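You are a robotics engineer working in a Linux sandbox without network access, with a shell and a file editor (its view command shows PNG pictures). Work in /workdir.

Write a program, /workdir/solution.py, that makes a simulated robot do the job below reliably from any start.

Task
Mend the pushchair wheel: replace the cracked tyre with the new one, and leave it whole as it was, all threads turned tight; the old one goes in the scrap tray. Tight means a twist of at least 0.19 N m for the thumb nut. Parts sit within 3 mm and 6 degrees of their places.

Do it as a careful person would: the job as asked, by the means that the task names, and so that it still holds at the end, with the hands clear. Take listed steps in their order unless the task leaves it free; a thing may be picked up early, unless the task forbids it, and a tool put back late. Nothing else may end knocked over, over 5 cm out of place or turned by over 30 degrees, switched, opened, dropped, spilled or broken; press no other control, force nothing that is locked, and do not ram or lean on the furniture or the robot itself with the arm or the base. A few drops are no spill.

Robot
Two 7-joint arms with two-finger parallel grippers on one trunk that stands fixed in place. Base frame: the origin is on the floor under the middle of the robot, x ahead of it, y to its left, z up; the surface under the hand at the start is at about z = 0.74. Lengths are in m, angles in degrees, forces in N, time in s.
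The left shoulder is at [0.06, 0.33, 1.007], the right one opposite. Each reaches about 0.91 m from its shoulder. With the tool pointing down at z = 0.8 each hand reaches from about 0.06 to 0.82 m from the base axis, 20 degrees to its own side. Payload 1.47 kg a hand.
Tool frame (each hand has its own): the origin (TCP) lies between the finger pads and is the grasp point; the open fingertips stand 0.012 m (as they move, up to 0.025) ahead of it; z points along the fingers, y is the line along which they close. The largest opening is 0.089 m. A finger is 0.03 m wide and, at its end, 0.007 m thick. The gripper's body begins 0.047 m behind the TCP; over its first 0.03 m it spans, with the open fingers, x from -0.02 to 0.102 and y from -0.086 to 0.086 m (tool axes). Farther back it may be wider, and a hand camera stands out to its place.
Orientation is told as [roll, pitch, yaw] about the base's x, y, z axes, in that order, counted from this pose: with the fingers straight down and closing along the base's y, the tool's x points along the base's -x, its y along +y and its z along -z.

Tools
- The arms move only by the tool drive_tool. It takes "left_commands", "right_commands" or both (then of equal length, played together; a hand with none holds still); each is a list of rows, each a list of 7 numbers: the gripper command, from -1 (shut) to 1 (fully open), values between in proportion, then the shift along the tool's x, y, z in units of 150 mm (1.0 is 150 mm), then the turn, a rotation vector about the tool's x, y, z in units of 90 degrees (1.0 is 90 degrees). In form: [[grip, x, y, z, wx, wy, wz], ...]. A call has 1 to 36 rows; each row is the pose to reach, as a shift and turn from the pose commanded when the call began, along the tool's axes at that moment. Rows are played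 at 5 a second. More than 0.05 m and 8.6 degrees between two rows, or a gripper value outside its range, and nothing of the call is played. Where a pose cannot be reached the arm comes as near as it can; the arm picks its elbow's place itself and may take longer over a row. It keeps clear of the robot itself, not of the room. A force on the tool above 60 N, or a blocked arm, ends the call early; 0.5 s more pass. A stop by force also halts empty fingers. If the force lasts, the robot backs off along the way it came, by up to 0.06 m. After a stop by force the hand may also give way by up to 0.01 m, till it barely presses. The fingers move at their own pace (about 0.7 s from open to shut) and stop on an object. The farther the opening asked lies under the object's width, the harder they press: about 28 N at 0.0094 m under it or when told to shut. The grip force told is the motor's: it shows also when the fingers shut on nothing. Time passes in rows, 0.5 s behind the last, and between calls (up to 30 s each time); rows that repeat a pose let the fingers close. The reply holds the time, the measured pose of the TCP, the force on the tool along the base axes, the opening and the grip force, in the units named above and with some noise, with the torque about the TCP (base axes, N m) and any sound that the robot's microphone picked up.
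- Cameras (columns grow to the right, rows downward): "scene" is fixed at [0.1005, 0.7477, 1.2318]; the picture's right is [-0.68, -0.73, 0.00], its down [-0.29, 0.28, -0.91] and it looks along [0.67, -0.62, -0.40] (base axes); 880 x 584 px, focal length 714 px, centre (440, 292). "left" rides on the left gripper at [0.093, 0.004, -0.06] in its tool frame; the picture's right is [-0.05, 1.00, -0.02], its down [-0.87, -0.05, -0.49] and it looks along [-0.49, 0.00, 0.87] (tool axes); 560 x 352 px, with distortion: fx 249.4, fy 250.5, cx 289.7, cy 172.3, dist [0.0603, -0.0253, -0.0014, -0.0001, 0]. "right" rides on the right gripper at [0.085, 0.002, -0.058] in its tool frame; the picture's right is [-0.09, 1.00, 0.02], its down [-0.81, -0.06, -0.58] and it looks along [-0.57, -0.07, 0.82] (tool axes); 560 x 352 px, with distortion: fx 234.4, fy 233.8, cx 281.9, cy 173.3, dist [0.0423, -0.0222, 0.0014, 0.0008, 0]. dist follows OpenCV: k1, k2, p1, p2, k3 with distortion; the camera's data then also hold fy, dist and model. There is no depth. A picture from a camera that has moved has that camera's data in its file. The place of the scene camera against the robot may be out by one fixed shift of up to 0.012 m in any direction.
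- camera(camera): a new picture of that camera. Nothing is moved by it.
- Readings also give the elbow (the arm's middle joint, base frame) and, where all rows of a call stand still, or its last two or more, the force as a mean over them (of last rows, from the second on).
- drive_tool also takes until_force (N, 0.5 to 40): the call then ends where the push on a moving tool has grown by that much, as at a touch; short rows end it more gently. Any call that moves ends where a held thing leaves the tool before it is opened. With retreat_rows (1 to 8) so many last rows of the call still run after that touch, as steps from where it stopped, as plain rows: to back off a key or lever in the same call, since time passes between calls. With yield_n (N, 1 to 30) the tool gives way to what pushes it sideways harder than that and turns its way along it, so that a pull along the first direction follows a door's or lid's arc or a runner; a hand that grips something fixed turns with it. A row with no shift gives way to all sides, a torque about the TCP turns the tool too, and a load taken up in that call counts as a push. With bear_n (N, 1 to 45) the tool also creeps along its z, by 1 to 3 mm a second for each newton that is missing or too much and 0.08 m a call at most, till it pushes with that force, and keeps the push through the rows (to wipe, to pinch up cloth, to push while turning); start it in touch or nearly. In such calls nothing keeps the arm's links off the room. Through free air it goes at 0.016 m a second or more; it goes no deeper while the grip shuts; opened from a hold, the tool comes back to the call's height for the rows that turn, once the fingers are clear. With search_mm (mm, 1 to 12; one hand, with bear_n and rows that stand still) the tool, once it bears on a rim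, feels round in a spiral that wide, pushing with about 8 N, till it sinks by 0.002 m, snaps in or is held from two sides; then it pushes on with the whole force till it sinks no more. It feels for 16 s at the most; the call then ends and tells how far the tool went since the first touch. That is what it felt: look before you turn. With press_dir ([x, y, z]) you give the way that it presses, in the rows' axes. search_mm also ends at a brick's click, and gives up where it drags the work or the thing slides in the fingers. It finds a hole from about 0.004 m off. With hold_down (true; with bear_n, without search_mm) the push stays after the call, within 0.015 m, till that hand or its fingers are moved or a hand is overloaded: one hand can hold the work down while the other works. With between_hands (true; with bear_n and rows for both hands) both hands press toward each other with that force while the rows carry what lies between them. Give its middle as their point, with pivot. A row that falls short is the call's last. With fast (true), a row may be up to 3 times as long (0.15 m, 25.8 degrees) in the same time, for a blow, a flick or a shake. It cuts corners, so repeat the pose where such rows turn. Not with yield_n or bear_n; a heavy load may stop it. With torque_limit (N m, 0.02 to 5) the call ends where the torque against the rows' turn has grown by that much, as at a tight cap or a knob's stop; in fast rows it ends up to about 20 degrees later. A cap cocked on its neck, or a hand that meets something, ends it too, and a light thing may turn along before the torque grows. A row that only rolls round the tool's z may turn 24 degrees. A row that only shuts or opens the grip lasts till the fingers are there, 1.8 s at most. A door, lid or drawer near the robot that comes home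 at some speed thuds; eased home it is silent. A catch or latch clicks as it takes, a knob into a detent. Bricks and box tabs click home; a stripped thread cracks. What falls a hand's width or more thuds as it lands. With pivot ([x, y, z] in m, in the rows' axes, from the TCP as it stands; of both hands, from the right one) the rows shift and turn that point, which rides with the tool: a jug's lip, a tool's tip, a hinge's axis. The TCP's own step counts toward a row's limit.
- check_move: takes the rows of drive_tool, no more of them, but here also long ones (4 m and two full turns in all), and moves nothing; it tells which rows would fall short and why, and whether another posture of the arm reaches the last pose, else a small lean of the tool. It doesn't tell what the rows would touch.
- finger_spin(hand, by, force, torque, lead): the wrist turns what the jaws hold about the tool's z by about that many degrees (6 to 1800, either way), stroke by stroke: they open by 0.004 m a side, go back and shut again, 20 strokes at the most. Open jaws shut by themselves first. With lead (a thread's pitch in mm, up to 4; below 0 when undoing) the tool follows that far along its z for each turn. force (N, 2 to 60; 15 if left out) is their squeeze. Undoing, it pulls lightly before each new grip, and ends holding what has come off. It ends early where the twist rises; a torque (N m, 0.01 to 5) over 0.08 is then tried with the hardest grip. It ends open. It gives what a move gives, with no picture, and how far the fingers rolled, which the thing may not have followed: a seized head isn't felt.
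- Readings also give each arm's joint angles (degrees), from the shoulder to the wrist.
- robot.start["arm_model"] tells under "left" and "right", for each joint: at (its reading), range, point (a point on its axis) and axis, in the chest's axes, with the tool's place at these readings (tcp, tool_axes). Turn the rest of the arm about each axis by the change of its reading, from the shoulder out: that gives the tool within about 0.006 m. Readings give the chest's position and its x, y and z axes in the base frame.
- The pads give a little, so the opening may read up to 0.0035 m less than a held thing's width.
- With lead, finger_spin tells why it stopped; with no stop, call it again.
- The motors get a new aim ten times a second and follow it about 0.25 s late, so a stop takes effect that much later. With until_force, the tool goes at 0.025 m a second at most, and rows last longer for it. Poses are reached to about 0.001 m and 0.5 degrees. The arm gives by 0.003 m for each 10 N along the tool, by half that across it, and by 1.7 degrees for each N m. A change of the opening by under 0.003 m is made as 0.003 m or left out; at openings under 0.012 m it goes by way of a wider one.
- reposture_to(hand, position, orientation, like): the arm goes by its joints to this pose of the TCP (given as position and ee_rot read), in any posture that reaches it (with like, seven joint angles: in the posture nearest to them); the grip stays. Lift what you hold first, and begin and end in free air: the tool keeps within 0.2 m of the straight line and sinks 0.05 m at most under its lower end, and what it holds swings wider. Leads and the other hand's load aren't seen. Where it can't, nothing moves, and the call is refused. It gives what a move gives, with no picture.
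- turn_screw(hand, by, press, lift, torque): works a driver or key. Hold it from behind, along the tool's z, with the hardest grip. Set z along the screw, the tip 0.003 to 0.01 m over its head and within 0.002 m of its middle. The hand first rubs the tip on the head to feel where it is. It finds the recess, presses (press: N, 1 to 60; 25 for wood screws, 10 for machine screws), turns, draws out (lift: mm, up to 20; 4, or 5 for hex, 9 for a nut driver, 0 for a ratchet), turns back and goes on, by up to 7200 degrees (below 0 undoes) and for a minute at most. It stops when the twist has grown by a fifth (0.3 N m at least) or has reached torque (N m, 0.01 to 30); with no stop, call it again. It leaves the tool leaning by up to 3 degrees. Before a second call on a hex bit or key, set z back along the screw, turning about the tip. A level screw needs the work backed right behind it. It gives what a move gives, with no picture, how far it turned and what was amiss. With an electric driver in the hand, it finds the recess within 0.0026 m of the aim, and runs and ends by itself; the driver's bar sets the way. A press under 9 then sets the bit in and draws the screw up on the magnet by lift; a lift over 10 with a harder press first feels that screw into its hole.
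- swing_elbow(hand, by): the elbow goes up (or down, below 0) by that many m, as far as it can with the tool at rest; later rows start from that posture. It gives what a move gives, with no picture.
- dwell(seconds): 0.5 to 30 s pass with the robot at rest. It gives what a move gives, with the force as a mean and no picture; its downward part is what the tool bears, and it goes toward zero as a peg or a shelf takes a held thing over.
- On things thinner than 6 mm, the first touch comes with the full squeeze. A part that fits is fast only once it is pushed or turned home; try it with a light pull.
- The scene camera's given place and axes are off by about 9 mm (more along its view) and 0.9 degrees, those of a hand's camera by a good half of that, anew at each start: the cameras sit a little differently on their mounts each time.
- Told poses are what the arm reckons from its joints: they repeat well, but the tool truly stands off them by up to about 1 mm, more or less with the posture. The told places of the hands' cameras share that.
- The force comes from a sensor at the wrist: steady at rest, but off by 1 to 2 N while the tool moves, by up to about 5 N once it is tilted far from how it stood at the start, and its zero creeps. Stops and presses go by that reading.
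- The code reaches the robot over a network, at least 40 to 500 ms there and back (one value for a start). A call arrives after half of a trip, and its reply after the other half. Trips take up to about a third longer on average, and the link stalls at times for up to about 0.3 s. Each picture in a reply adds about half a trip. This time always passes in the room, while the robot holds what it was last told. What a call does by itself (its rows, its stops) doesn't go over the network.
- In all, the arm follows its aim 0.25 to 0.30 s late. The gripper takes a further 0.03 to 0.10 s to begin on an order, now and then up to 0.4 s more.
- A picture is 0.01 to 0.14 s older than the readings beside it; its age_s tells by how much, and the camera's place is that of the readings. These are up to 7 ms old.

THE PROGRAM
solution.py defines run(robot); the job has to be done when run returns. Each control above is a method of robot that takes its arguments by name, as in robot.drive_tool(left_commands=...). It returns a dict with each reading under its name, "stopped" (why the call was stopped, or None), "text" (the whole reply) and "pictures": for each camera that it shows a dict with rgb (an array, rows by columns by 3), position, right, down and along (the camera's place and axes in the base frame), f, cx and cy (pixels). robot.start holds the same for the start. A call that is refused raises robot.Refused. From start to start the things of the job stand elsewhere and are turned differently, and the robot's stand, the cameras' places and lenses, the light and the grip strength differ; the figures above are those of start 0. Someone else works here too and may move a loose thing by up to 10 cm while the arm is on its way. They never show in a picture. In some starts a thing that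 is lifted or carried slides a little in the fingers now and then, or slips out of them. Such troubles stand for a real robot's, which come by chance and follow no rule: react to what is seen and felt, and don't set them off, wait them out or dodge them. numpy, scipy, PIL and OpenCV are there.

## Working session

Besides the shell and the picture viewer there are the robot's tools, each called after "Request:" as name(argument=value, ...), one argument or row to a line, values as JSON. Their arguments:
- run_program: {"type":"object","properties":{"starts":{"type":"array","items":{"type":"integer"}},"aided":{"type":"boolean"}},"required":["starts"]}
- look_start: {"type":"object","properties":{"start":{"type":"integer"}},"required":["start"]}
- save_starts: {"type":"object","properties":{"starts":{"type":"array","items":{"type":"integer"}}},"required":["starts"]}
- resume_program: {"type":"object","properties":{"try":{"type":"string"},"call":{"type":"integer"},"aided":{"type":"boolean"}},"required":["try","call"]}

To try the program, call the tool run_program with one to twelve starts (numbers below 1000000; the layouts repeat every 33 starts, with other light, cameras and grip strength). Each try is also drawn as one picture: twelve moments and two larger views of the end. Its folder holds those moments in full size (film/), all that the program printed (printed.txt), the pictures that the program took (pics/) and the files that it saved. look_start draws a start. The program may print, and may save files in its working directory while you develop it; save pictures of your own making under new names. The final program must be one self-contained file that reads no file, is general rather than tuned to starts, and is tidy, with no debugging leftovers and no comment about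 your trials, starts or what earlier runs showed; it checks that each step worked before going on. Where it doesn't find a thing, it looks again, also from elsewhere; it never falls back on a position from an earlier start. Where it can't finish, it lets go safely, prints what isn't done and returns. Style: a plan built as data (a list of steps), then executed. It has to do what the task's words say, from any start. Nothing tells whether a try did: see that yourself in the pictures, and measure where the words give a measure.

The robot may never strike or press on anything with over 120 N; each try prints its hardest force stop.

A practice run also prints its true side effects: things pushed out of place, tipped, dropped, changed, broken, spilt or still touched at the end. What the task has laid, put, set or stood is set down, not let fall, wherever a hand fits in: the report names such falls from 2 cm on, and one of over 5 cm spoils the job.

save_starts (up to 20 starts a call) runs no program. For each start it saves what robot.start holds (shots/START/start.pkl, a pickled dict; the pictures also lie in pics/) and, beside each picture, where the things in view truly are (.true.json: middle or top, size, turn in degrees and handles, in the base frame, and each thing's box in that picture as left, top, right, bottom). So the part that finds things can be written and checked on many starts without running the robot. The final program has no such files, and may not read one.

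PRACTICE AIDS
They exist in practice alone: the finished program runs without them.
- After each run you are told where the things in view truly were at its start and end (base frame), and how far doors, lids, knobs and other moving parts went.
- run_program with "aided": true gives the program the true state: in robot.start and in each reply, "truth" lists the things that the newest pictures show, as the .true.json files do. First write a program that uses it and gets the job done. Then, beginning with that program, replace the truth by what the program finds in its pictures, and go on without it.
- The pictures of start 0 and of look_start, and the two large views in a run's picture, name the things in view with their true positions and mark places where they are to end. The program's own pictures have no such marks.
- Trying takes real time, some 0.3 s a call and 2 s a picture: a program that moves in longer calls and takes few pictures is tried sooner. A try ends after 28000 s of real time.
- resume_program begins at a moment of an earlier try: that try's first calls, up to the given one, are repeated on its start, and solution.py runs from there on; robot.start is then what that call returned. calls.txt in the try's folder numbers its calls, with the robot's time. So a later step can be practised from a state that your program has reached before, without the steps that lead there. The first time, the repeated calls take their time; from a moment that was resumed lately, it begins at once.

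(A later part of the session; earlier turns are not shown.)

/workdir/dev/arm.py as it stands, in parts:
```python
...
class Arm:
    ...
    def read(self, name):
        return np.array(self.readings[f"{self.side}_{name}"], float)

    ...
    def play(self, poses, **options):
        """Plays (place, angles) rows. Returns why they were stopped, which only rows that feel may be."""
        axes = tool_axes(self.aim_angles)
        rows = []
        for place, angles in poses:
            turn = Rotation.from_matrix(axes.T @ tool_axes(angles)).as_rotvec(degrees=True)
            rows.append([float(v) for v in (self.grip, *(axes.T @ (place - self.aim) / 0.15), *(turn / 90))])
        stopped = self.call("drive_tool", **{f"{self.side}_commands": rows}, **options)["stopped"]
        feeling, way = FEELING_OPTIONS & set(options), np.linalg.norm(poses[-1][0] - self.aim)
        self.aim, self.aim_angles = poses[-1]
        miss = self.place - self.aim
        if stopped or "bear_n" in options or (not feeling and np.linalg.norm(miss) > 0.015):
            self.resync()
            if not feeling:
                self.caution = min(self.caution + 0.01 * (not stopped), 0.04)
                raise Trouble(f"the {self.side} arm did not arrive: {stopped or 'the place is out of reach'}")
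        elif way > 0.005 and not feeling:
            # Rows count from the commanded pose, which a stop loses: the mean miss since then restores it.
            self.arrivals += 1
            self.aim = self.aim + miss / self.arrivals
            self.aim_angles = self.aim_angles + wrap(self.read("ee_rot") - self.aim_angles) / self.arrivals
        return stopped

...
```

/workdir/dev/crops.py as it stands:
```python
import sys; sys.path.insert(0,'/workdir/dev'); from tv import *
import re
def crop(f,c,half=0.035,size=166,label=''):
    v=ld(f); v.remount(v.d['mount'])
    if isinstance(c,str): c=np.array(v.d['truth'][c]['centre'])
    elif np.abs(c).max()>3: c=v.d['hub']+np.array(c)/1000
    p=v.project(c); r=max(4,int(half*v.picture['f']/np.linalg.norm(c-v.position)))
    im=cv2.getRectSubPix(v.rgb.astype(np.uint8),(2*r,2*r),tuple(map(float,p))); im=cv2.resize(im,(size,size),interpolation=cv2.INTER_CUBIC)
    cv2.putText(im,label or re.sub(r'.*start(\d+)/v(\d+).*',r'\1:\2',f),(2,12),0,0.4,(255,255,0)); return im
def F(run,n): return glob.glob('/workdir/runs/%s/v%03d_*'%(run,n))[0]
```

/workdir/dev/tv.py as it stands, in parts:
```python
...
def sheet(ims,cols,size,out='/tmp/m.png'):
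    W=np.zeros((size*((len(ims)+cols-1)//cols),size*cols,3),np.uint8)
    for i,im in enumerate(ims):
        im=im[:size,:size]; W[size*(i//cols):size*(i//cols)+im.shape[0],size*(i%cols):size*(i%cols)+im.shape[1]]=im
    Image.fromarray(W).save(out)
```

```bash
cd /workdir/dev; f(){ sed 's/array//g; s/  */ /g; s/approached as far as the arm can: //; s/drive_tool//' | cut -c1-${1:-230}; }; grep -m1 -B14 "TROUBLE.*out of reach" ../runs/026_start49/log.txt | f 170 | head -13; cat > /tmp/c.py <<'E'
import sys; sys.path.insert(0,'/workdir/dev')
from crops import *
ims=[]
for r in ('026_start49','026_start61'):
    im=np.array(Image.open(sorted(glob.glob('/workdir/runs/%s/film/*'%r))[-2]).convert('RGB')); ims.append(cv2.resize(im,(400,int(400*im.shape[0]/im.shape[1]))))
ims.append(cv2.resize(ld(F('026_start49',101)).rgb.astype(np.uint8),(400,251)))
sheet(ims,3,400); Image.open('/tmp/m.png').crop((0,0,1200,300)).save('/tmp/m.png')
E
python3 /tmp/c.py
```

```text
[ 740] == fit the outer rim, turned as it was
[ 750] v094 spot_standing outer rim False 0.00 true [-179.5 -326.9 -4.4] tilt 90 
[ 750] v094 spot_leaning outer rim True 0.58 [-250.5 -198.7 78.4] lean 46.2 err [-82.3 126.3 93.9] tilt 90 yaw -112.0 
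[ 752] swing
[ 755] v095 spot_again outer rim False 0.00 true [-170.5 -312.9 -4.4] tilt 90 
[ 756] swing
[ 760] v096 spot_again outer rim False 0.00 true [-162.5 -300.9 -4.4] tilt 90 
[ 763] v097 spot_again outer rim False 0.00 true [-154.5 -289.9 -4.4] tilt 90 
[ 767] v098 spot_again outer rim False 0.00 true [-147.5 -279.9 -4.4] tilt 90 
[ 768] swing
[ 777] v099 spot_standing outer rim False 0.00 true [-128.5 -252.9 -4.4] tilt 90 
[ 777] v099 spot_leaning outer rim False 0.00 true [-128.5 -252.9 -4.4] tilt 90 
[ 780] swing
```

View /tmp/m.png

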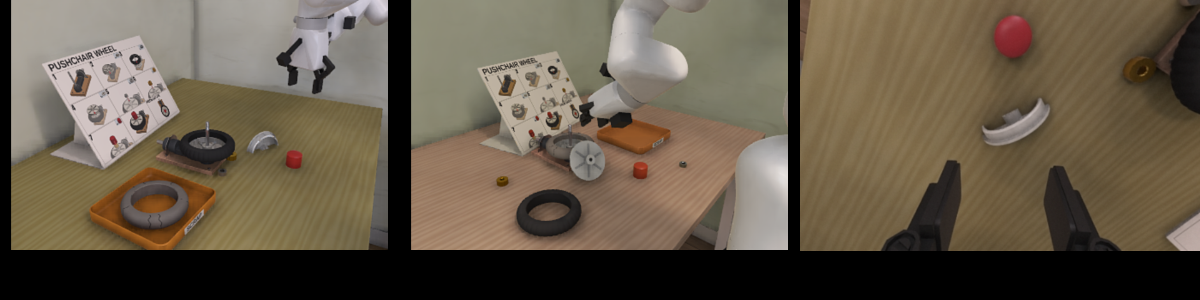

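```bash
cd /workdir/dev; python3 - <<'E'
import glob,re
for d in sorted(glob.glob('/workdir/runs/0*_*')):
    try: L=open(d+'/log.txt').read().split('\n')
    except: continue
    if int(d.split('/')[-1][:3]) in (20,21): continue
    for i,l in enumerate(L):
        if 'TROUBLE' in l and ('left the tool' in l or 'slipped' in l):
            b=next((q for q in L[i::-1] if 'between' in q),None)
            if not b: continue
            print(d.split('/')[-1][:3],d.split('start')[1],b.split('between ')[1][:-5],int(l[1:5])-int(b[1:5]),'s',re.findall(r'row \d+',l),l.split("', '")[-2:],end=' | ')
E
echo; grep -h "out of reach" ../runs/02[2-6]_*/log.txt | grep -o "row [0-9]*: [a-z][^;]*" | sed 's/row [0-9]*: //' | sort | uniq -c; grep -n "ELBOW\|swing" ../runs/026_start61/log.txt | tail -5 | cut -c1-150; tail -c 600 ../runs/026_start61/printed.txt
```

```text
018 3 hub cap 7 s ['row 3'] ['carry', "travel']"] | 018 3 hub cap 6 s ['row 16'] ['pick', "rise']"] | 019 9 thumb nut 196 s ['row 9'] ['set_down', "lower']"] | 022 3 spacer 2 s ['row 7'] ['pick', "rise']"] | 022 32 thumb nut 4 s ['row 9'] ['pick', "rise']"] | 022 9 spacer 6 s ['row 7'] ['carry', "travel']"] | 023 49 hub cap 10 s [] ['lower', "require_grip']"] | 023 51 spacer 5 s [] ['check_hold', "require_grip']"] | 023 53 hub cap 4 s ['row 7'] ['pick', "rise']"] | 023 55 spacer 3 s ['row 5'] ['pick', "rise']"] | 023 55 hub cap 4 s ['row 9'] ['pick', "rise']"] | 023 57 hub cap 10 s [] ['lower', "require_grip']"] | 023 61 outer rim 5 s ['row 6'] ['carry', "travel']"] | 024 61 spacer 127 s [] ['check_hold', "require_grip']"] | 025 47 thumb nut 3 s ['row 5'] ['pick', "rise']"] | 025 47 thumb nut 3 s ['row 6'] ['pick', "rise']"] | 026 49 hub cap 5 s ['row 13'] ['pick', "rise']"] | 026 49 hub cap 18 s [] ['set_down', "require_grip']"]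 | 026 49 outer rim 23 s ['row 3'] ['take', "turn_over']"] | 026 61 thumb nut 3 s ['row 5'] ['pick', "rise']"] | 
     10 joint 5, 6 at its end (1 is at the shoulder)
     10 joint 6 at its end (1 is at the shoulder)
      9 the arm is stretched
      9 the arm would meet the other arm
166:[ 652] swing
209:[ 764] swing
252:[ 887] swing
257:[ 912] swing
261:[ 917] swing
Not done: put the cracked tyre in the scrap tray; fit the new tyre; fit the outer rim, turned as it was; fit the spacer; fit the thumb nut and turn it tight; fit the hub cap and press it home; take the hands clear
```

```bash
cd /workdir/dev && ls -la && cat build.sh && wc -l *.py
```

```text
total 1596
drwxr-xr-x 5 agent agent    4096 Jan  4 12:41 .
drwxr-xr-x 7 agent agent    4096 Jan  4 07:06 ..
-rw-r--r-- 1 agent agent    7543 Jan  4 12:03 arm.py
-rw-r--r-- 1 agent agent    6367 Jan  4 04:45 arm_old.py
drwxr-xr-x 2 agent agent    4096 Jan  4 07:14 bak1
drwxr-xr-x 2 agent agent    4096 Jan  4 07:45 bak2
drwxr-xr-x 2 agent agent    4096 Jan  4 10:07 bak3
-rwxr-xr-x 1 agent agent     476 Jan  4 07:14 build.sh
-rw-r--r-- 1 agent agent 1345529 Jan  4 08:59 c1.pkl
-rw-r--r-- 1 agent agent    2859 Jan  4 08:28 cands.py
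-rw-r--r-- 1 agent agent    7026 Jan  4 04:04 collect.py
-rw-r--r-- 1 agent agent     679 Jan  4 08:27 crops.py
-rwxr-xr-x 1 agent agent     321 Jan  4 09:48 ctx
-rw-r--r-- 1 agent agent    5721 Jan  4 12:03 debug.py
-rw-r--r-- 1 agent agent    1369 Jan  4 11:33 dr.py
-rw-r--r-- 1 agent agent    2318 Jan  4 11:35 drops.py
-rw-r--r-- 1 agent agent     989 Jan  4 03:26 e1.py
-rw-r--r-- 1 agent agent     758 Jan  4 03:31 e2.py
-rw-r--r-- 1 agent agent    1120 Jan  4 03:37 e3.py
-rw-r--r-- 1 agent agent    1484 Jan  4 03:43 e4.py
-rw-r--r-- 1 agent agent    2519 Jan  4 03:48 e5.py
-rw-r--r-- 1 agent agent    2005 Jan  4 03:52 e6.py
-rw-r--r-- 1 agent agent     830 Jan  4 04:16 e7.py
-rw-r--r-- 1 agent agent     241 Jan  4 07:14 ed.py
-rw-r--r-- 1 agent agent    1282 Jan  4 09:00 feat.py
-rw-r--r-- 1 agent agent    2118 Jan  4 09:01 feat2.py
-rw-r--r-- 1 agent agent    3019 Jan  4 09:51 head.py
-rw-r--r-- 1 agent agent   44079 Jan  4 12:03 job.py
-rwxr-xr-x 1 agent agent     203 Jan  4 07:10 lg
-rw-r--r-- 1 agent agent     628 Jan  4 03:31 mont.py
-rw-r--r-- 1 agent agent     718 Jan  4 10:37 oj.py
-rw-r--r-- 1 agent agent     633 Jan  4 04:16 pm.py
-rw-r--r-- 1 agent agent     933 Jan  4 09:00 rep.py
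-rw-r--r-- 1 agent agent     824 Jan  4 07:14 st.py
-rw-r--r-- 1 agent agent    1125 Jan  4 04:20 t1.py
-rw-r--r-- 1 agent agent    1337 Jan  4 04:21 t2.py
-rw-r--r-- 1 agent agent    1388 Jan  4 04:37 t3.py
-rw-r--r-- 1 agent agent    1044 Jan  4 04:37 t4.py
-rw-r--r-- 1 agent agent    1149 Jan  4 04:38 t5.py
-rw-r--r-- 1 agent agent    1636 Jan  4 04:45 t6.py
-rw-r--r-- 1 agent agent     403 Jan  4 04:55 t7.py
-rw-r--r-- 1 agent agent    2123 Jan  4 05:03 t8.py
-rw-r--r-- 1 agent agent    3128 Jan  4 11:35 things.py
-rwxr-xr-x 1 agent agent     309 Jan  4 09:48 tr
-rw-r--r-- 1 agent agent    1295 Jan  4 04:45 tv.py
-rwxr-xr-x 1 agent agent     309 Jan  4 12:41 ty
-rw-r--r-- 1 agent agent   16507 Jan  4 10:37 vision.py
-rw-r--r-- 1 agent agent   13103 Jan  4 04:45 vision_old.py
-rw-r--r-- 1 agent agent    2534 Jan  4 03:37 xlib.py
#!/bin/bash
cd /workdir/dev
cat head.py arm.py vision.py things.py job.py > ../solution.py
[ "$1" = final ] || cat debug.py >> ../solution.py
[ "$1" = drops ] && { cat drops.py; echo "DROPS, SEED, TRIES = $2, $3, 10"; } >> ../solution.py
python3 -c "import ast;ast.parse(open('/workdir/solution.py').read())" && (python3 -m pyflakes ../solution.py 2>/dev/null; wc -l ../solution.py)
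awk 'length>120{print FILENAME": "FNR" too long"}' head.py arm.py vision.py things.py job.py
   155 arm.py
   149 arm_old.py
    39 cands.py
   105 collect.py
    10 crops.py
    78 debug.py
    13 dr.py
    38 drops.py
    22 e1.py
    18 e2.py
    28 e3.py
    38 e4.py
    50 e5.py
    40 e6.py
    16 e7.py
     4 ed.py
    18 feat.py
    27 feat2.py
    93 head.py
   854 job.py
    16 mont.py
    14 oj.py
    15 pm.py
    14 rep.py
    13 st.py
    19 t1.py
    18 t2.py
    22 t3.py
    17 t4.py
    14 t5.py
    22 t6.py
     8 t7.py
    42 t8.py
    64 things.py
    21 tv.py
   304 vision.py
   245 vision_old.py
    43 xlib.py
  2706 total
walls can stand 0.19 m beside a shoulder (starts 3,4): keep elbows |y|<0.45; idle hand high at 0.3 m ahead of shoulder. reposture_to(like) does not zero joint 3
old tyre jams on inner rim when lifted straight (sag) -> shift toward axle while lifting. nut let go at thread end catches: turn forward 150 deg first
dev/lg run pattern lines = read runs/*/log.txt
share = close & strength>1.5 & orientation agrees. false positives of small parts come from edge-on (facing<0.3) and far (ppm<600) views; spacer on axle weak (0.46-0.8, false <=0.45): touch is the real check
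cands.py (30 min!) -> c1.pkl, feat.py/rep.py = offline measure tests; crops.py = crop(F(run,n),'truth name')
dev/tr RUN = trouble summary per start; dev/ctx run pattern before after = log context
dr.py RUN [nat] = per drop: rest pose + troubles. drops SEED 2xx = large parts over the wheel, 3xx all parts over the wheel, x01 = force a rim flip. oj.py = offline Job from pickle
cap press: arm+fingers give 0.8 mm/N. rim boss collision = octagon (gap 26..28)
```

```bash
cd /workdir/dev && cat head.py arm.py
```

```text
"""Mends the pushchair wheel: strips it, swaps the tyre and builds it up again.

Lengths are in metres and angles in degrees, unless they are rotation vectors. A thing's "foot" is the
middle of its underside.
"""
from collections import namedtuple
from dataclasses import dataclass, replace
from itertools import product

import cv2
import numpy as np
from scipy.ndimage import binary_opening, distance_transform_edt
from scipy.spatial.transform import Rotation

# ---------------------------------------------------------------- geometry

UP = np.array([0.0, 0.0, 1.0])
UPRIGHT = np.eye(3)
TOOL_DOWN = np.diag([-1.0, 1.0, -1.0])


class Trouble(Exception):
    """A step did not work out."""


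def unit(vectors):
    return vectors / np.maximum(np.linalg.norm(vectors, axis=-1, keepdims=True), 1e-12)


def turned(rotation_vector):
    return Rotation.from_rotvec(rotation_vector).as_matrix()


def tool_axes(angles):
    return Rotation.from_euler("xyz", angles, degrees=True).as_matrix() @ TOOL_DOWN


def heading(degrees):
    return np.array([np.cos(np.radians(degrees)), np.sin(np.radians(degrees)), 0.0])


def bearing(vector):
    return float(np.degrees(np.arctan2(vector[1], vector[0])))


def wrap(angle, period=360.0):
    return (angle + period / 2) % period - period / 2


def apart(a, b):
    """The level distance between places."""
    return np.linalg.norm(np.asarray(a)[..., :2] - np.asarray(b)[..., :2], axis=-1)


def at_height(place, z):
    return np.array([place[0], place[1], z])


def lean(axes):
    return float(np.degrees(np.arccos(np.clip(axes[2, 2], -1, 1))))


def tipped(toward, degrees):
    """The turn that tips the z axis toward a bearing."""
    return turned(np.radians(degrees) * heading(toward + 90))


def spun(degrees):
    return turned(np.radians(degrees) * UP)


def level_grid(middle, reach, pitch, levels=(0.0,)):
    steps = np.arange(-round(reach / pitch), round(reach / pitch) + 1) * pitch
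    return middle + np.stack(np.meshgrid(steps, steps, levels, indexing="ij"), -1).reshape(-1, 3)


def ring(radius, height, count, phase=0.0):
    angles = phase + np.linspace(0, 2 * np.pi, count, endpoint=False)
    return np.stack([radius * np.cos(angles), radius * np.sin(angles), np.full(count, height)], -1)


def ray_radii(points, eye, bottom, top):
    """How near to and how far from the z axis the lines of sight run between two heights."""
    ray = eye - points
    rise = np.where(np.abs(ray[:, 2]) < 1e-9, 1e-9, ray[:, 2])
    a, b = (bottom - points[:, 2]) / rise, (top - points[:, 2]) / rise
    enter, leave = np.clip(np.minimum(a, b), 0, 1), np.clip(np.maximum(a, b), 0, 1)
    nearest = -(points[:, :2] * ray[:, :2]).sum(-1) / np.maximum((ray[:, :2] ** 2).sum(-1), 1e-12)
    radii = [np.linalg.norm(points[:, :2] + t[:, None] * ray[:, :2], axis=-1)
             for t in (np.clip(nearest, enter, leave), enter, leave)]
    crosses = leave - enter > 1e-4
    return np.where(crosses, radii[0], np.inf), np.where(crosses, np.maximum(radii[1], radii[2]), 0.0)


# ---------------------------------------------------------------- arms

FULL_GAP = 0.089
HAND_LENGTH = 0.247
PAD_DEPTH = 0.02  # ahead of the TCP, where the parts are pinched
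SHOULDERS = {"left": np.array([0.06, 0.33, 1.007]), "right": np.array([0.06, -0.33, 1.007])}
FEELING_OPTIONS = {"until_force", "bear_n"}


def tip_length(gap):
    """How far the fingertips stand ahead of the TCP at this opening."""
    return float(np.interp(gap, [0, 0.02, 0.03, 0.045, 0.06, 0.089],
                           [0.0248, 0.0257, 0.0253, 0.0241, 0.0217, 0.0128]))


def hand_underside(gap):
    """Points on the fingertips, the knuckles, the gripper's body, its camera and the wrist, in the tool's axes."""
    fingers = [(x, side * (gap / 2 + outer), z) for x in np.linspace(-0.015, 0.015, 5) for side in (-1, 1)
               for outer, z in ((0, 0.025), (0.012, 0.025), (0.03, -0.015), (0.045, -0.015))]
    body = [(x, y, -0.045) for x in np.linspace(-0.025, 0.06, 5) for y in np.linspace(-0.086, 0.086, 9)]
    camera = [(x, y, -0.04) for x in (0.08, 0.1, 0.12) for y in np.linspace(-0.04, 0.04, 5)]
    return np.vstack([fingers + body + camera] + [ring(0.045, z, 8) for z in (-0.09, -0.13, -0.17)])


class Arm:
    """One arm, moved to poses in the base frame: a place and [roll, pitch, yaw], the yaw unwrapped."""

    def __init__(self, robot, side, readings):
        self.robot, self.side, self.readings = robot, side, readings
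        self.shoulder = SHOULDERS[side]
        self.grip = 1.0
        self.mount = np.zeros(6)
        self.sound = ""
        self.caution = 0.0  # taken off the reach, after a place has proved too far
        self.resync()

    def read(self, name):
        return np.array(self.readings[f"{self.side}_{name}"], float)

    @property
    def place(self):
        return self.read("position")

    @property
    def axes(self):
        return tool_axes(self.read("ee_rot"))

    @property
    def gap(self):
        return float(self.read("finger_gap"))

    @property
    def yaw(self):
        return float(self.aim_angles[2])

    def azimuth(self, place):
        return bearing(place - self.shoulder)

    def spare_reach(self, places, z):
        """How much farther out than these places the hand could go at this height, pointing down."""
        wrist_rise = z + HAND_LENGTH - self.shoulder[2]
        return 0.076 + np.sqrt(max(0.649 ** 2 - wrist_rise ** 2, 0.0)) - apart(places, self.shoulder) - self.caution

    def spare_leaning(self, place, angles, z):
        """The same for a hand that leans."""
        return self.spare_reach(place - HAND_LENGTH * tool_axes(angles)[:, 2], z) - 0.0005 * np.hypot(*angles[:2])

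    def drawn_in(self, place, spare):
        """The nearest place that leaves the arm this much reach to spare, and does not fold it back."""
        outward = max(min(self.spare_reach(place, place[2]) - spare, 0), 0.3 - apart(place, self.shoulder))
        return place + outward * heading(self.azimuth(place))

    def nearest_reached(self, place):
        """The nearest place that the hand reaches pointing down, without the arm crossing the other."""
        return self.drawn_in(np.clip(place, self.shoulder + [0.24, -0.46, -1], self.shoulder + [1, 0.46, 1]), 0.008)

    def resync(self):
        """Takes the measured pose for the commanded one; the last joint tells which turn the yaw is in."""
        self.aim, self.aim_angles, self.arrivals = self.place, self.read("ee_rot"), 0
        wrist = self.read("joint angles")[6] * (1 if self.side == "left" else -1)
        guess = self.azimuth(self.aim) + wrist - 180
        self.aim_angles[2] = guess + wrap(self.aim_angles[2] - guess)

    def call(self, control, **arguments):
        reply = getattr(self.robot, control)(**arguments)
        self.readings.update(reply)
        self.sound = next((line for line in reply["text"].splitlines() if line.startswith("heard")), self.sound)
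        return reply

    def last_heard(self, sound):
        return sound in self.sound

    def play(self, poses, **options):
        """Plays (place, angles) rows. Returns why they were stopped, which only rows that feel may be."""
        axes = tool_axes(self.aim_angles)
        rows = []
        for place, angles in poses:
            turn = Rotation.from_matrix(axes.T @ tool_axes(angles)).as_rotvec(degrees=True)
            rows.append([float(v) for v in (self.grip, *(axes.T @ (place - self.aim) / 0.15), *(turn / 90))])
        stopped = self.call("drive_tool", **{f"{self.side}_commands": rows}, **options)["stopped"]
        feeling, way = FEELING_OPTIONS & set(options), np.linalg.norm(poses[-1][0] - self.aim)
        self.aim, self.aim_angles = poses[-1]
        miss = self.place - self.aim
        if stopped or "bear_n" in options or (not feeling and np.linalg.norm(miss) > 0.015):
            self.resync()
            if not feeling:
                self.caution = min(self.caution + 0.01 * (not stopped), 0.04)
                raise Trouble(f"the {self.side} arm did not arrive: {stopped or 'the place is out of reach'}")
        elif way > 0.005 and not feeling:
            # Rows count from the commanded pose, which a stop loses: the mean miss since then restores it.
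            self.arrivals += 1
            self.aim = self.aim + miss / self.arrivals
            self.aim_angles = self.aim_angles + wrap(self.read("ee_rot") - self.aim_angles) / self.arrivals
        return stopped

    def move(self, *places, angles=None, gap=None, step=0.04, rest=0, **options):
        """Goes along straight lines through the places, turning on the way to the first."""
        if gap is not None:
            self.grip = float(np.clip(2 * gap / FULL_GAP - 1, -1, 1))
        angles = self.aim_angles if angles is None else np.array(angles, float)
        poses = [(self.aim, self.aim_angles)]
        for place in places or [self.aim]:
            start, start_angles = poses[-1]
            way, turn = place - start, angles - start_angles
            count = int(max(1, np.ceil(np.linalg.norm(way) / step), np.ceil(np.abs(turn).sum() / 8)))
            poses += [(start + way * k / count, start_angles + turn * k / count) for k in [*range(1, count + 1), count]]
        poses = poses[1:-1] + [poses[-1]] * rest
        while poses:
            count = 1
            while count < min(36, len(poses)) and np.abs(poses[count][1] - self.aim_angles).sum() < 170:
                count += 1
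            stopped = self.play(poses[:count], **options)
            if stopped:
                return stopped
            poses = poses[count:]
        return None

    def raise_elbow(self):
        """Brings an elbow that has strayed sideways back over the line from the shoulder to the hand."""
        if abs(np.cross(heading(self.azimuth(self.place)), self.read("elbow") - self.shoulder)[2]) > 0.04:
            self.call("swing_elbow", hand=self.side, by=0.2)

    def feel_down(self, lowest, force=3.0, step=0.002):
        """Sinks straight onto a place. Returns whether something was touched on the way."""
        over = at_height(lowest, max(self.aim[2], lowest[2]))
        return bool(self.move(over, lowest, step=step, until_force=force))

    def spin(self, **options):
        """Turns what lies between the jaws, stroke by stroke. Returns why that ended, if it ended early."""
        stopped = self.call("finger_spin", hand=self.side, **options)["stopped"]
        self.resync()
        self.grip = -1.0 if self.read("finger_force") > 5 else 2 * self.gap / FULL_GAP - 1
        return stopped or ""
```

```bash
cd /workdir/dev && cat vision.py things.py
```

```text
# ---------------------------------------------------------------- seeing

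Sighting = namedtuple("Sighting", "share foot axes")
UNSEEN = Sighting(0.0, None, None)
EDGE_ON = 0.3  # what faces the camera less than this looks like any pair of lines
NEAR, FAR = (5, 3, 2, 1.5), (12, 8, 5, 3, 2, 1.5, 1.5)  # how many pixels off a contour edges are sought, round by round


def sample(image, pixels, border=cv2.BORDER_REPLICATE):
    flat = np.clip(pixels, -9, 2000).astype(np.float32).reshape(-1, 2)
    grid = np.resize(flat, (len(flat) // 1000 + 1, 1000, 2))
    values = cv2.remap(image, grid, None, cv2.INTER_LINEAR, borderMode=border)
    return values.reshape(-1, *image.shape[2:])[:len(flat)].reshape(pixels.shape[:-1] + image.shape[2:])


def doubled(directions):
    """Unit vectors at twice the angles, so that opposite directions become the same."""
    x, y = directions.T
    return np.stack([x * x - y * y, 2 * x * y], -1)


class View:
    """A picture with its camera and, for a hand's camera, the pose and the opening of that hand."""

    def __init__(self, picture, hand=None, mount=np.zeros(6)):
        self.picture, self.hand, self.tyre_in_hand = picture, hand, None
        self.rgb = np.asarray(picture["rgb"], np.float32)
        red, green, blue = np.moveaxis(cv2.GaussianBlur(self.rgb, (0, 0), 0.7), -1, 0)
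        self.channels = np.dstack([(red + green + blue) / 3, 0.9 * (red - green), 0.9 * ((red + green) / 2 - blue)])
        u, _, v = np.linalg.svd(np.array([picture["right"], picture["down"], picture["along"]], float))
        self.told_axes = u @ v
        self.directions = self.edge_directions(0.8)
        self.remount(mount)

    def remount(self, mount):
        """Corrects the told camera by a shift and a turn in its own axes."""
        self.position = np.asarray(self.picture["position"], float) + self.told_axes.T @ mount[:3]
        self.axes = turned(mount[3:]) @ self.told_axes

    def project(self, points):
        local = (points - self.position) @ self.axes.T
        depth = np.maximum(local[..., 2], 1e-3)
        x, y = local[..., 0] / depth, local[..., 1] / depth
        if "dist" in self.picture:
            k1, k2, p1, p2 = self.picture["dist"][:4]
            r2 = np.minimum(x * x + y * y, 2.5)
            radial = 1 + k1 * r2 + k2 * r2 * r2
            x, y = (x * radial + 2 * p1 * x * y + p2 * (r2 + 2 * x * x),
                    y * radial + p1 * (r2 + 2 * y * y) + 2 * p2 * x * y)
        f = self.picture["f"]
        return np.stack([f * x + self.picture["cx"], self.picture.get("fy", f) * y + self.picture["cy"]], -1) - 0.5

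    def normals(self, points, tangents):
        return unit(self.project(points + 1e-4 * tangents) - self.project(points)) @ [[0, 1], [-1, 0]]

    def facing(self, feet, axes):
        """How squarely things in this attitude show their top (1) or their underside (-1)."""
        return unit(self.position - feet) @ axes[:, 2]

    def shows(self, points):
        """Which points lie in the picture, and behind neither the fingers nor a tyre that they hold."""
        pixels = self.project(points)
        height, width = self.rgb.shape[:2]
        seen = ((pixels >= 3) & (pixels <= [width - 4, height - 4])).all(-1)
        if self.hand:
            place, axes, gap = self.hand
            start, eye = (points - place) @ axes, (self.position - place) @ axes
            inverse = 1 / (eye - start + 1e-12)
            for side in (-1, 1):
                for wide, inner, outer, short in ((0.0165, -0.0003, 0.010, -0.001), (0.0165, -0.0003, 0.018, 0.008),
                                                  (0.019, -0.012, 0.045, 0.042)):
                    a = (np.array([-wide, side * (gap / 2 + inner), -0.06]) - start) * inverse
                    b = (np.array([wide, side * (gap / 2 + outer), tip_length(gap) - short]) - start) * inverse
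                    enter, leave = np.minimum(a, b).max(-1), np.maximum(a, b).min(-1)
                    seen &= ~((leave > enter) & (leave > 0) & (enter < 1))
        if self.tyre_in_hand:
            foot, axes = self.tyre_in_hand
            near, far = ray_radii((points - foot) @ axes, (self.position - foot) @ axes, 0, 0.03)
            seen &= (near > 0.072) | (far < 0.048)
        return seen

    def coloured(self, hue=(-180, 180), saturation=(0, 1), value=(0, 1)):
        """A mask of the pixels whose colour lies in these ranges."""
        h, s, v = np.moveaxis(cv2.cvtColor(cv2.GaussianBlur(self.rgb, (0, 0), 1) / 255, cv2.COLOR_RGB2HSV), -1, 0)
        inside = [(low <= x) & (x <= high) for x, (low, high) in ((wrap(h), hue), (s, saturation), (v, value))]
        return np.all(inside, axis=0).astype(np.float32)

    def edge_directions(self, blur):
        """Per pixel, the doubled direction across the edge, short where the edge is faint."""
        across, down = (cv2.Sobel(self.channels, cv2.CV_32F, *order, scale=1 / 8) for order in ((1, 0), (0, 1)))
        tensor = np.dstack([(across ** 2 - down ** 2).sum(-1), (2 * across * down).sum(-1)])
        tensor = cv2.GaussianBlur(tensor, (0, 0), blur)
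        return tensor / (np.linalg.norm(tensor, axis=-1, keepdims=True) + 4.0)

    def find_edges(self, pixels, normals, span):
        """Per pixel, of the strongest colour edge along its normal: how far off, how strong, how well in line."""
        offsets = np.arange(-span - 1.0, span + 1.01, 0.5)
        along = normals @ [[0, 1], [-1, 0]]
        lines = pixels[:, None] + offsets[None, :, None] * normals[:, None]
        profile = sum(sample(self.channels, lines + k * along[:, None]) for k in (-1, 0, 1)) / 3
        slope = np.linalg.norm(profile[:, 2:] - profile[:, :-2], axis=-1)
        offsets, middle, before, after = offsets[2:-2], slope[:, 1:-1], slope[:, :-2], slope[:, 2:]
        peaks = (middle >= before) & (middle > after)
        rows, best = np.arange(len(pixels)), np.argmax(peaks * middle * np.exp(-0.7 * (offsets / span) ** 2), 1)
        a, b, c = before[rows, best], middle[rows, best], after[rows, best]
        found = offsets[best] + np.clip(0.25 * (a - c) / np.minimum(a - 2 * b + c, -1e-6), -0.25, 0.25)
        in_line = (unit(sample(self.directions, pixels + found[:, None] * normals)) * doubled(normals)).sum(-1)
        return found, b * peaks[rows, best], in_line


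@dataclass(frozen=True, eq=False)
class Round:
    """A turned shape in its own axes, with its foot at the origin.

    core and circles are (radius, height): where its colour shows, and its edges. drums, which hide what
    lies behind them, and the bore are (radius, bottom, top). tread is (ring radius, tube radius, height).
    """

    core: tuple
    circles: list
    drums: list = ()
    bore: tuple = None
    tread: tuple = None

    @property
    def face(self):
        return ring(*self.core, 8)

    def contour(self, eye):
        """Points and tangents of the edges that an eye at this place sees."""
        points, tangents = [], []
        facing = np.arctan2(eye[1], eye[0])
        for radius, height in self.circles:
            out = ring(1.0, 0.0, int(24 + 1200 * radius), facing)
            points.append(radius * out + height * UP)
            tangents.append(np.cross(UP, out))
        for radius, bottom, top in self.drums:
            spread = np.arccos(min(1.0, radius / max(np.hypot(eye[0], eye[1]), 1e-9)))
            heights = np.arange(bottom + 0.002, top - 0.001, 0.002)
            if spread > 0.8 and (radius, bottom) in self.circles:
                for angle in (facing - spread, facing + spread):
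                    points.append(radius * heading(np.degrees(angle)) + heights[:, None] * UP)
                    tangents.append(np.tile(UP, (len(heights), 1)))
        inner = sum(map(len, points))
        if self.tread:
            radius, tube, height = self.tread
            out = ring(1.0, 0.0, 110)
            sight = eye - radius * out - height * UP
            across, upward = (sight * out).sum(-1), sight[:, 2]
            graze = np.arctan2(upward, across) - np.arccos(np.minimum(1.0, tube / np.hypot(across, upward)))
            points.append((radius + tube * np.cos(graze))[:, None] * out + np.outer(height + tube * np.sin(graze), UP))
            tangents.append(np.gradient(points[-1], axis=0))
        points, tangents = np.vstack(points), np.vstack(tangents)
        seen = np.ones(len(points), bool)
        for radius, bottom, top in self.drums:
            seen &= ray_radii(points, eye, bottom, top)[0] > radius - 0.0002
        if self.bore:
            seen[:inner] &= ray_radii(points[:inner], eye, *self.bore[1:])[1] < self.bore[0] + 0.0002
        return points[seen], unit(tangents[seen])


class Square:
    """A square tray with round corners; points is its top edge."""

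    def __init__(self, half, corner, height):
        straight = np.linspace(corner - half, half - corner, 30)
        angles = np.linspace(0, np.pi / 2, 7)[1:-1]
        quarter = np.vstack([np.stack([half + 0 * straight, straight], -1),
                             half - corner + corner * np.stack([np.cos(angles), np.sin(angles)], -1)])
        flat = np.vstack([quarter @ np.linalg.matrix_power([[0, 1], [-1, 0]], k) for k in range(4)])
        self.points = np.column_stack([flat, np.full(len(flat), height)])
        self.tangents = unit(np.roll(self.points, -1, 0) - np.roll(self.points, 1, 0))
        self.face = ring(0.85 * half, height / 2, 12)

    def contour(self, eye):
        """The outline: the top edge of the walls that face away from the eye, the bottom edge of the others."""
        facing = ((eye - self.points) * np.cross(self.tangents, UP)).sum(-1) > 0
        return np.where(facing[:, None], self.points * [1, 1, 0], self.points), self.tangents


def match_contours(views, shape, pose_of, slack, spans, mount_of=None):
    """Fits numbers, which pose_of turns into a foot and axes, so that the shape's contour meets the edges.

    slack tells how far each number may stray from nought. Returns the numbers and the share of the
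    contour that lies on an edge.
    """
    slack = np.array(slack, float)
    numbers, share = np.zeros(len(slack)), 0.0

    def posed(values):
        for view in views if mount_of else ():
            view.remount(mount_of(values))
        return pose_of(values)

    def misses(values):
        foot, axes = posed(values)
        return np.concatenate([(view.project(foot + points @ axes.T) * normals).sum(-1) - targets
                               for view, points, normals, targets, _ in marks])

    for span in spans:
        foot, axes = posed(numbers)
        marks = []
        for view in views:
            points, tangents = shape.contour((view.position - foot) @ axes)
            seen = view.shows(foot + points @ axes.T)
            if seen.sum() < max(15, 0.3 * len(seen)):
                return numbers, 0.0
            points, tangents = points[seen], tangents[seen]
            pixels = view.project(foot + points @ axes.T)
            normals = view.normals(foot + points @ axes.T, tangents @ axes.T)
            offsets, *quality = view.find_edges(pixels, normals, span)
            marks.append((view, points, normals, (pixels * normals).sum(-1) + offsets, quality))
        strength, in_line = np.hstack([quality for *_, quality in marks])
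        for _ in range(3):
            miss = misses(numbers)
            slopes = np.stack([(misses(numbers + step) - miss) / 1e-5 for step in 1e-5 * np.eye(len(slack))], -1)
            weights = np.clip(strength / 8 - 0.15, 0, 1) / (1 + (miss / (0.4 * span)) ** 2) ** 2
            numbers = numbers - np.linalg.solve(slopes.T @ (weights[:, None] * slopes) + np.diag(slack ** -2),
                                                slopes.T @ (weights * miss) + numbers / slack ** 2)
        pixels_per_metre = views[0].picture["f"] / np.linalg.norm(views[0].position - foot)
        close = np.abs(misses(numbers)) < max(0.9, 0.0006 * pixels_per_metre)
        share = float(np.mean(close & (strength > np.where(in_line > 0.3, 1.5, 4.0))))
    return numbers, share


def fit_pose(view, shape, foot, axes, slack, frame=UPRIGHT, spans=NEAR):
    """Refines a pose; slack holds three shifts and three turns (radians) along the frame's axes."""
    def pose_of(numbers):
        return foot + frame @ numbers[:3], turned(frame @ numbers[3:]) @ axes

    numbers, share = match_contours([view], shape, pose_of, np.maximum(slack, 1e-5), spans)
    return Sighting(share, *pose_of(numbers))


def where_coloured(view, mask, feet, face):
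    """The feet at which five or more of the face's points show the mask's colour."""
    misses = np.zeros(len(feet))
    for point in face:
        misses += 1 - sample(mask, view.project(feet + point), cv2.BORDER_CONSTANT)
        feet, misses = (kept[misses < len(face) - 4.2] for kept in (feet, misses))
    return feet


def search(view, shape, colour, feet, slack, attitudes=(UPRIGHT,), frame=UPRIGHT, coarse=False):
    """Tries the shape at those of the feet where its colour shows, and refines the likeliest poses.

    feet is one set of places for all the attitudes, or a set for each.
    """
    blur, stride, kept, spans = (2.5, 3, 16, FAR) if coarse else (0.8, 1, 4, NEAR)
    mask, directions, likely = view.coloured(**colour), view.edge_directions(blur), []
    for axes, places in zip(attitudes, np.broadcast_to(feet, (len(attitudes), *np.shape(feet)[-2:]))):
        places = where_coloured(view, mask, places, shape.face @ axes.T) if colour else places
        places = places[np.abs(view.facing(places, axes)) > EDGE_ON]
        tiles = np.floor(places[:, :2] / 0.05) @ [1, 1000]
        for tile in (places[tiles == number] for number in np.unique(tiles)):
            points, tangents = (v[::stride] @ axes.T for v in shape.contour((view.position - tile.mean(0)) @ axes))
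            edges = sample(directions, view.project(tile[:, None] + points), cv2.BORDER_CONSTANT)
            scores = (edges * doubled(view.normals(tile.mean(0) + points, tangents))).sum(-1).mean(-1)
            likely.append(Sighting(scores.max(), tile[scores.argmax()], axes))
    likely.sort(key=lambda sighting: -sighting.share)
    return best_of(fit_pose(view, shape, foot, axes, slack, frame, spans)
                   for score, foot, axes in likely[:kept] if score > 0.12)


def best_of(sightings):
    return max(sightings, key=lambda sighting: sighting.share, default=UNSEEN)


def spoke_angle(views, foot):
    """The bearing of the outer rim's six spokes, from the edges that run out from its middle."""
    points = np.concatenate([ring(radius, 0.02, 240) for radius in np.arange(0.024, 0.044, 0.002)])
    wave, total = np.exp(6j * np.arctan2(points[:, 1], points[:, 0])), 0
    for view in views:
        light = sample(view.channels, view.project(foot + points))[:, 0].reshape(-1, 240)
        edges = np.minimum(np.abs(np.roll(light, 1, 1) - np.roll(light, -1, 1)), 12).ravel()
        seen = view.shows(foot + points) & (ray_radii(points, view.position - foot, 0.018, 0.072)[0] > 0.022)
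        total += (edges[seen] - edges[seen].mean()) @ wave[seen] if seen.any() else 0
    return float(np.degrees(np.angle(total)) / 6)


class TableMap:
    """Where pictures show bare table, apart from the known (foot, radius) things, and where clutter."""

    PITCH = 0.01

    def __init__(self, views, middle, known):
        self.cells = level_grid(middle, 0.5, self.PITCH)
        side = int(np.sqrt(len(self.cells)))
        taken = np.any([apart(self.cells, foot) < radius for foot, radius in known], axis=0)
        bare, odd = np.zeros((2, side, side), bool)
        for view in views:
            colours = sample(cv2.GaussianBlur(view.rgb, (0, 0), 1.5), view.project(self.cells)) + 1
            light, tint = np.log(colours.sum(-1)), colours / colours.sum(-1, keepdims=True)
            seen = view.shows(self.cells)
            usual = seen & ~taken & (apart(self.cells, middle) < 0.3) & (self.cells[:, 0] < middle[0])
            unusual = seen & ~taken & ((np.linalg.norm(tint - np.median(tint[usual], 0), axis=-1) > 0.035)
                                       | (np.abs(light - np.median(light[usual])) > 0.55))
            odd |= binary_opening(unusual.reshape(side, side), np.ones((2, 2))) & ~bare
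            bare |= seen.reshape(side, side) & ~odd
        self.room = self.PITCH * distance_transform_edt(bare).ravel()
        heights = np.minimum(0.015 + 1.5 * self.PITCH * distance_transform_edt(odd)[odd], 0.27)
        self.clutter = self.cells[odd.ravel()] + heights[:, None] * UP


# ---------------------------------------------------------------- the things

AXLE_TOP = 0.124
STAND = [(0.015, 0.088), (0.058, 0.055), (AXLE_TOP, 0.012)]  # (top, radius) of its plate, the inner rim and the axle
THREAD_PITCH_MM = 1.5
TRAY_FLOOR = 0.004
CAP_WALL = 0.0318  # its height without the dome

RED = dict(hue=(-28, 24), saturation=(0.45, 1), value=(0.1, 1))
ORANGE = dict(hue=(5, 42), saturation=(0.5, 1), value=(0.2, 1))
BRASS = dict(hue=(20, 70), saturation=(0.4, 1))
GREY = dict(saturation=(0, 0.42), value=(0.12, 1))
BLACK = dict(value=(0, 0.32))


@dataclass(frozen=True, eq=False)
class Part:
    name: str
    shape: Round
    colour: dict
    radius: float
    height: float
    seat: float  # of its foot over the table, on the finished wheel
    width: float  # between the fingers that hold it
    opening: float  # of the fingers that go round it
    depth: float  # of its foot under the TCP
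    offset: float = 0.0  # of its axis beside the TCP: a tyre is taken by its wall
    entry: float = AXLE_TOP  # of its foot over the table, where it begins to slide on
    proud: float = 0.0  # over its seat, until it is turned or pressed home

    @property
    def large(self):
        return self.radius > 0.05

    def droop(self, axes):
        """How far its lowest point lies under its foot in this attitude."""
        return self.radius * np.hypot(*axes[:2, 2]) + self.height * max(-axes[2, 2], 0.0)


def bush(radius, height):
    return Round(((radius + 0.0053) / 2, height), [(r, z) for r in (radius, 0.0053) for z in (0, height)],
                 drums=[(radius, 0, height)])


CAP_SHAPE = Round((0.012, 0.016), [(0.02, 0), (0.02, CAP_WALL)], drums=[(0.02, 0, CAP_WALL)])
RIM_SHAPE = Round((0.035, 0.018), [(0.055, 0.018), (0.0135, 0.032), (0.0053, 0.032)], drums=[(0.0135, 0.018, 0.032)])
RIM_LIP_SHAPE = Round((0.035, 0.018), [(0.045, 0.032)])  # shows when it lies upside down
TYRE_SHAPE = Round((0.061, 0.028), [(0.05, 0.0013), (0.05, 0.028)], bore=(0.05, 0.0013, 0.028),
                   tread=(0.0575, 0.015, 0.0156))
WHEEL_SHAPE = Round((0.012, 0.129), [(0.055, 0.078), (0.02, 0.095), (0.02, 0.1268)],
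                    drums=[(0.02, 0.095, 0.1268), (0.055, 0.06, 0.078)], tread=(0.0575, 0.015, 0.0596))
FLANGE_SHAPE = Round((0.035, 0.078), [(0.055, 0.078)], drums=[(0.022, 0.092, 0.132)])
TRAY_SHAPE = Square(0.0993, 0.018, 0.0272)

CAP = Part("hub cap", CAP_SHAPE, RED, 0.02, 0.036, seat=0.095, width=0.0395, opening=0.06, depth=0.028, proud=0.002)
NUT = Part("thumb nut", bush(0.0148, 0.014), BRASS, 0.015, 0.014, seat=0.102, width=0.0285, opening=0.045,
           depth=0.027, proud=0.009)
SPACER = Part("spacer", bush(0.011, 0.01), GREY, 0.011, 0.01, seat=0.092, width=0.0215, opening=0.04, depth=0.0275)
RIM = Part("outer rim", RIM_SHAPE, GREY, 0.055, 0.032, seat=0.06, width=0.027, opening=0.042, depth=0.0485)
OLD_TYRE, NEW_TYRE = (Part(name, TYRE_SHAPE, colour, 0.072, 0.03, seat=0.044, width=0.0215, opening=0.04,
                           depth=0.0475, offset=0.0588, entry=0.058)
                      for name, colour in (("cracked tyre", GREY), ("new tyre", BLACK)))
```

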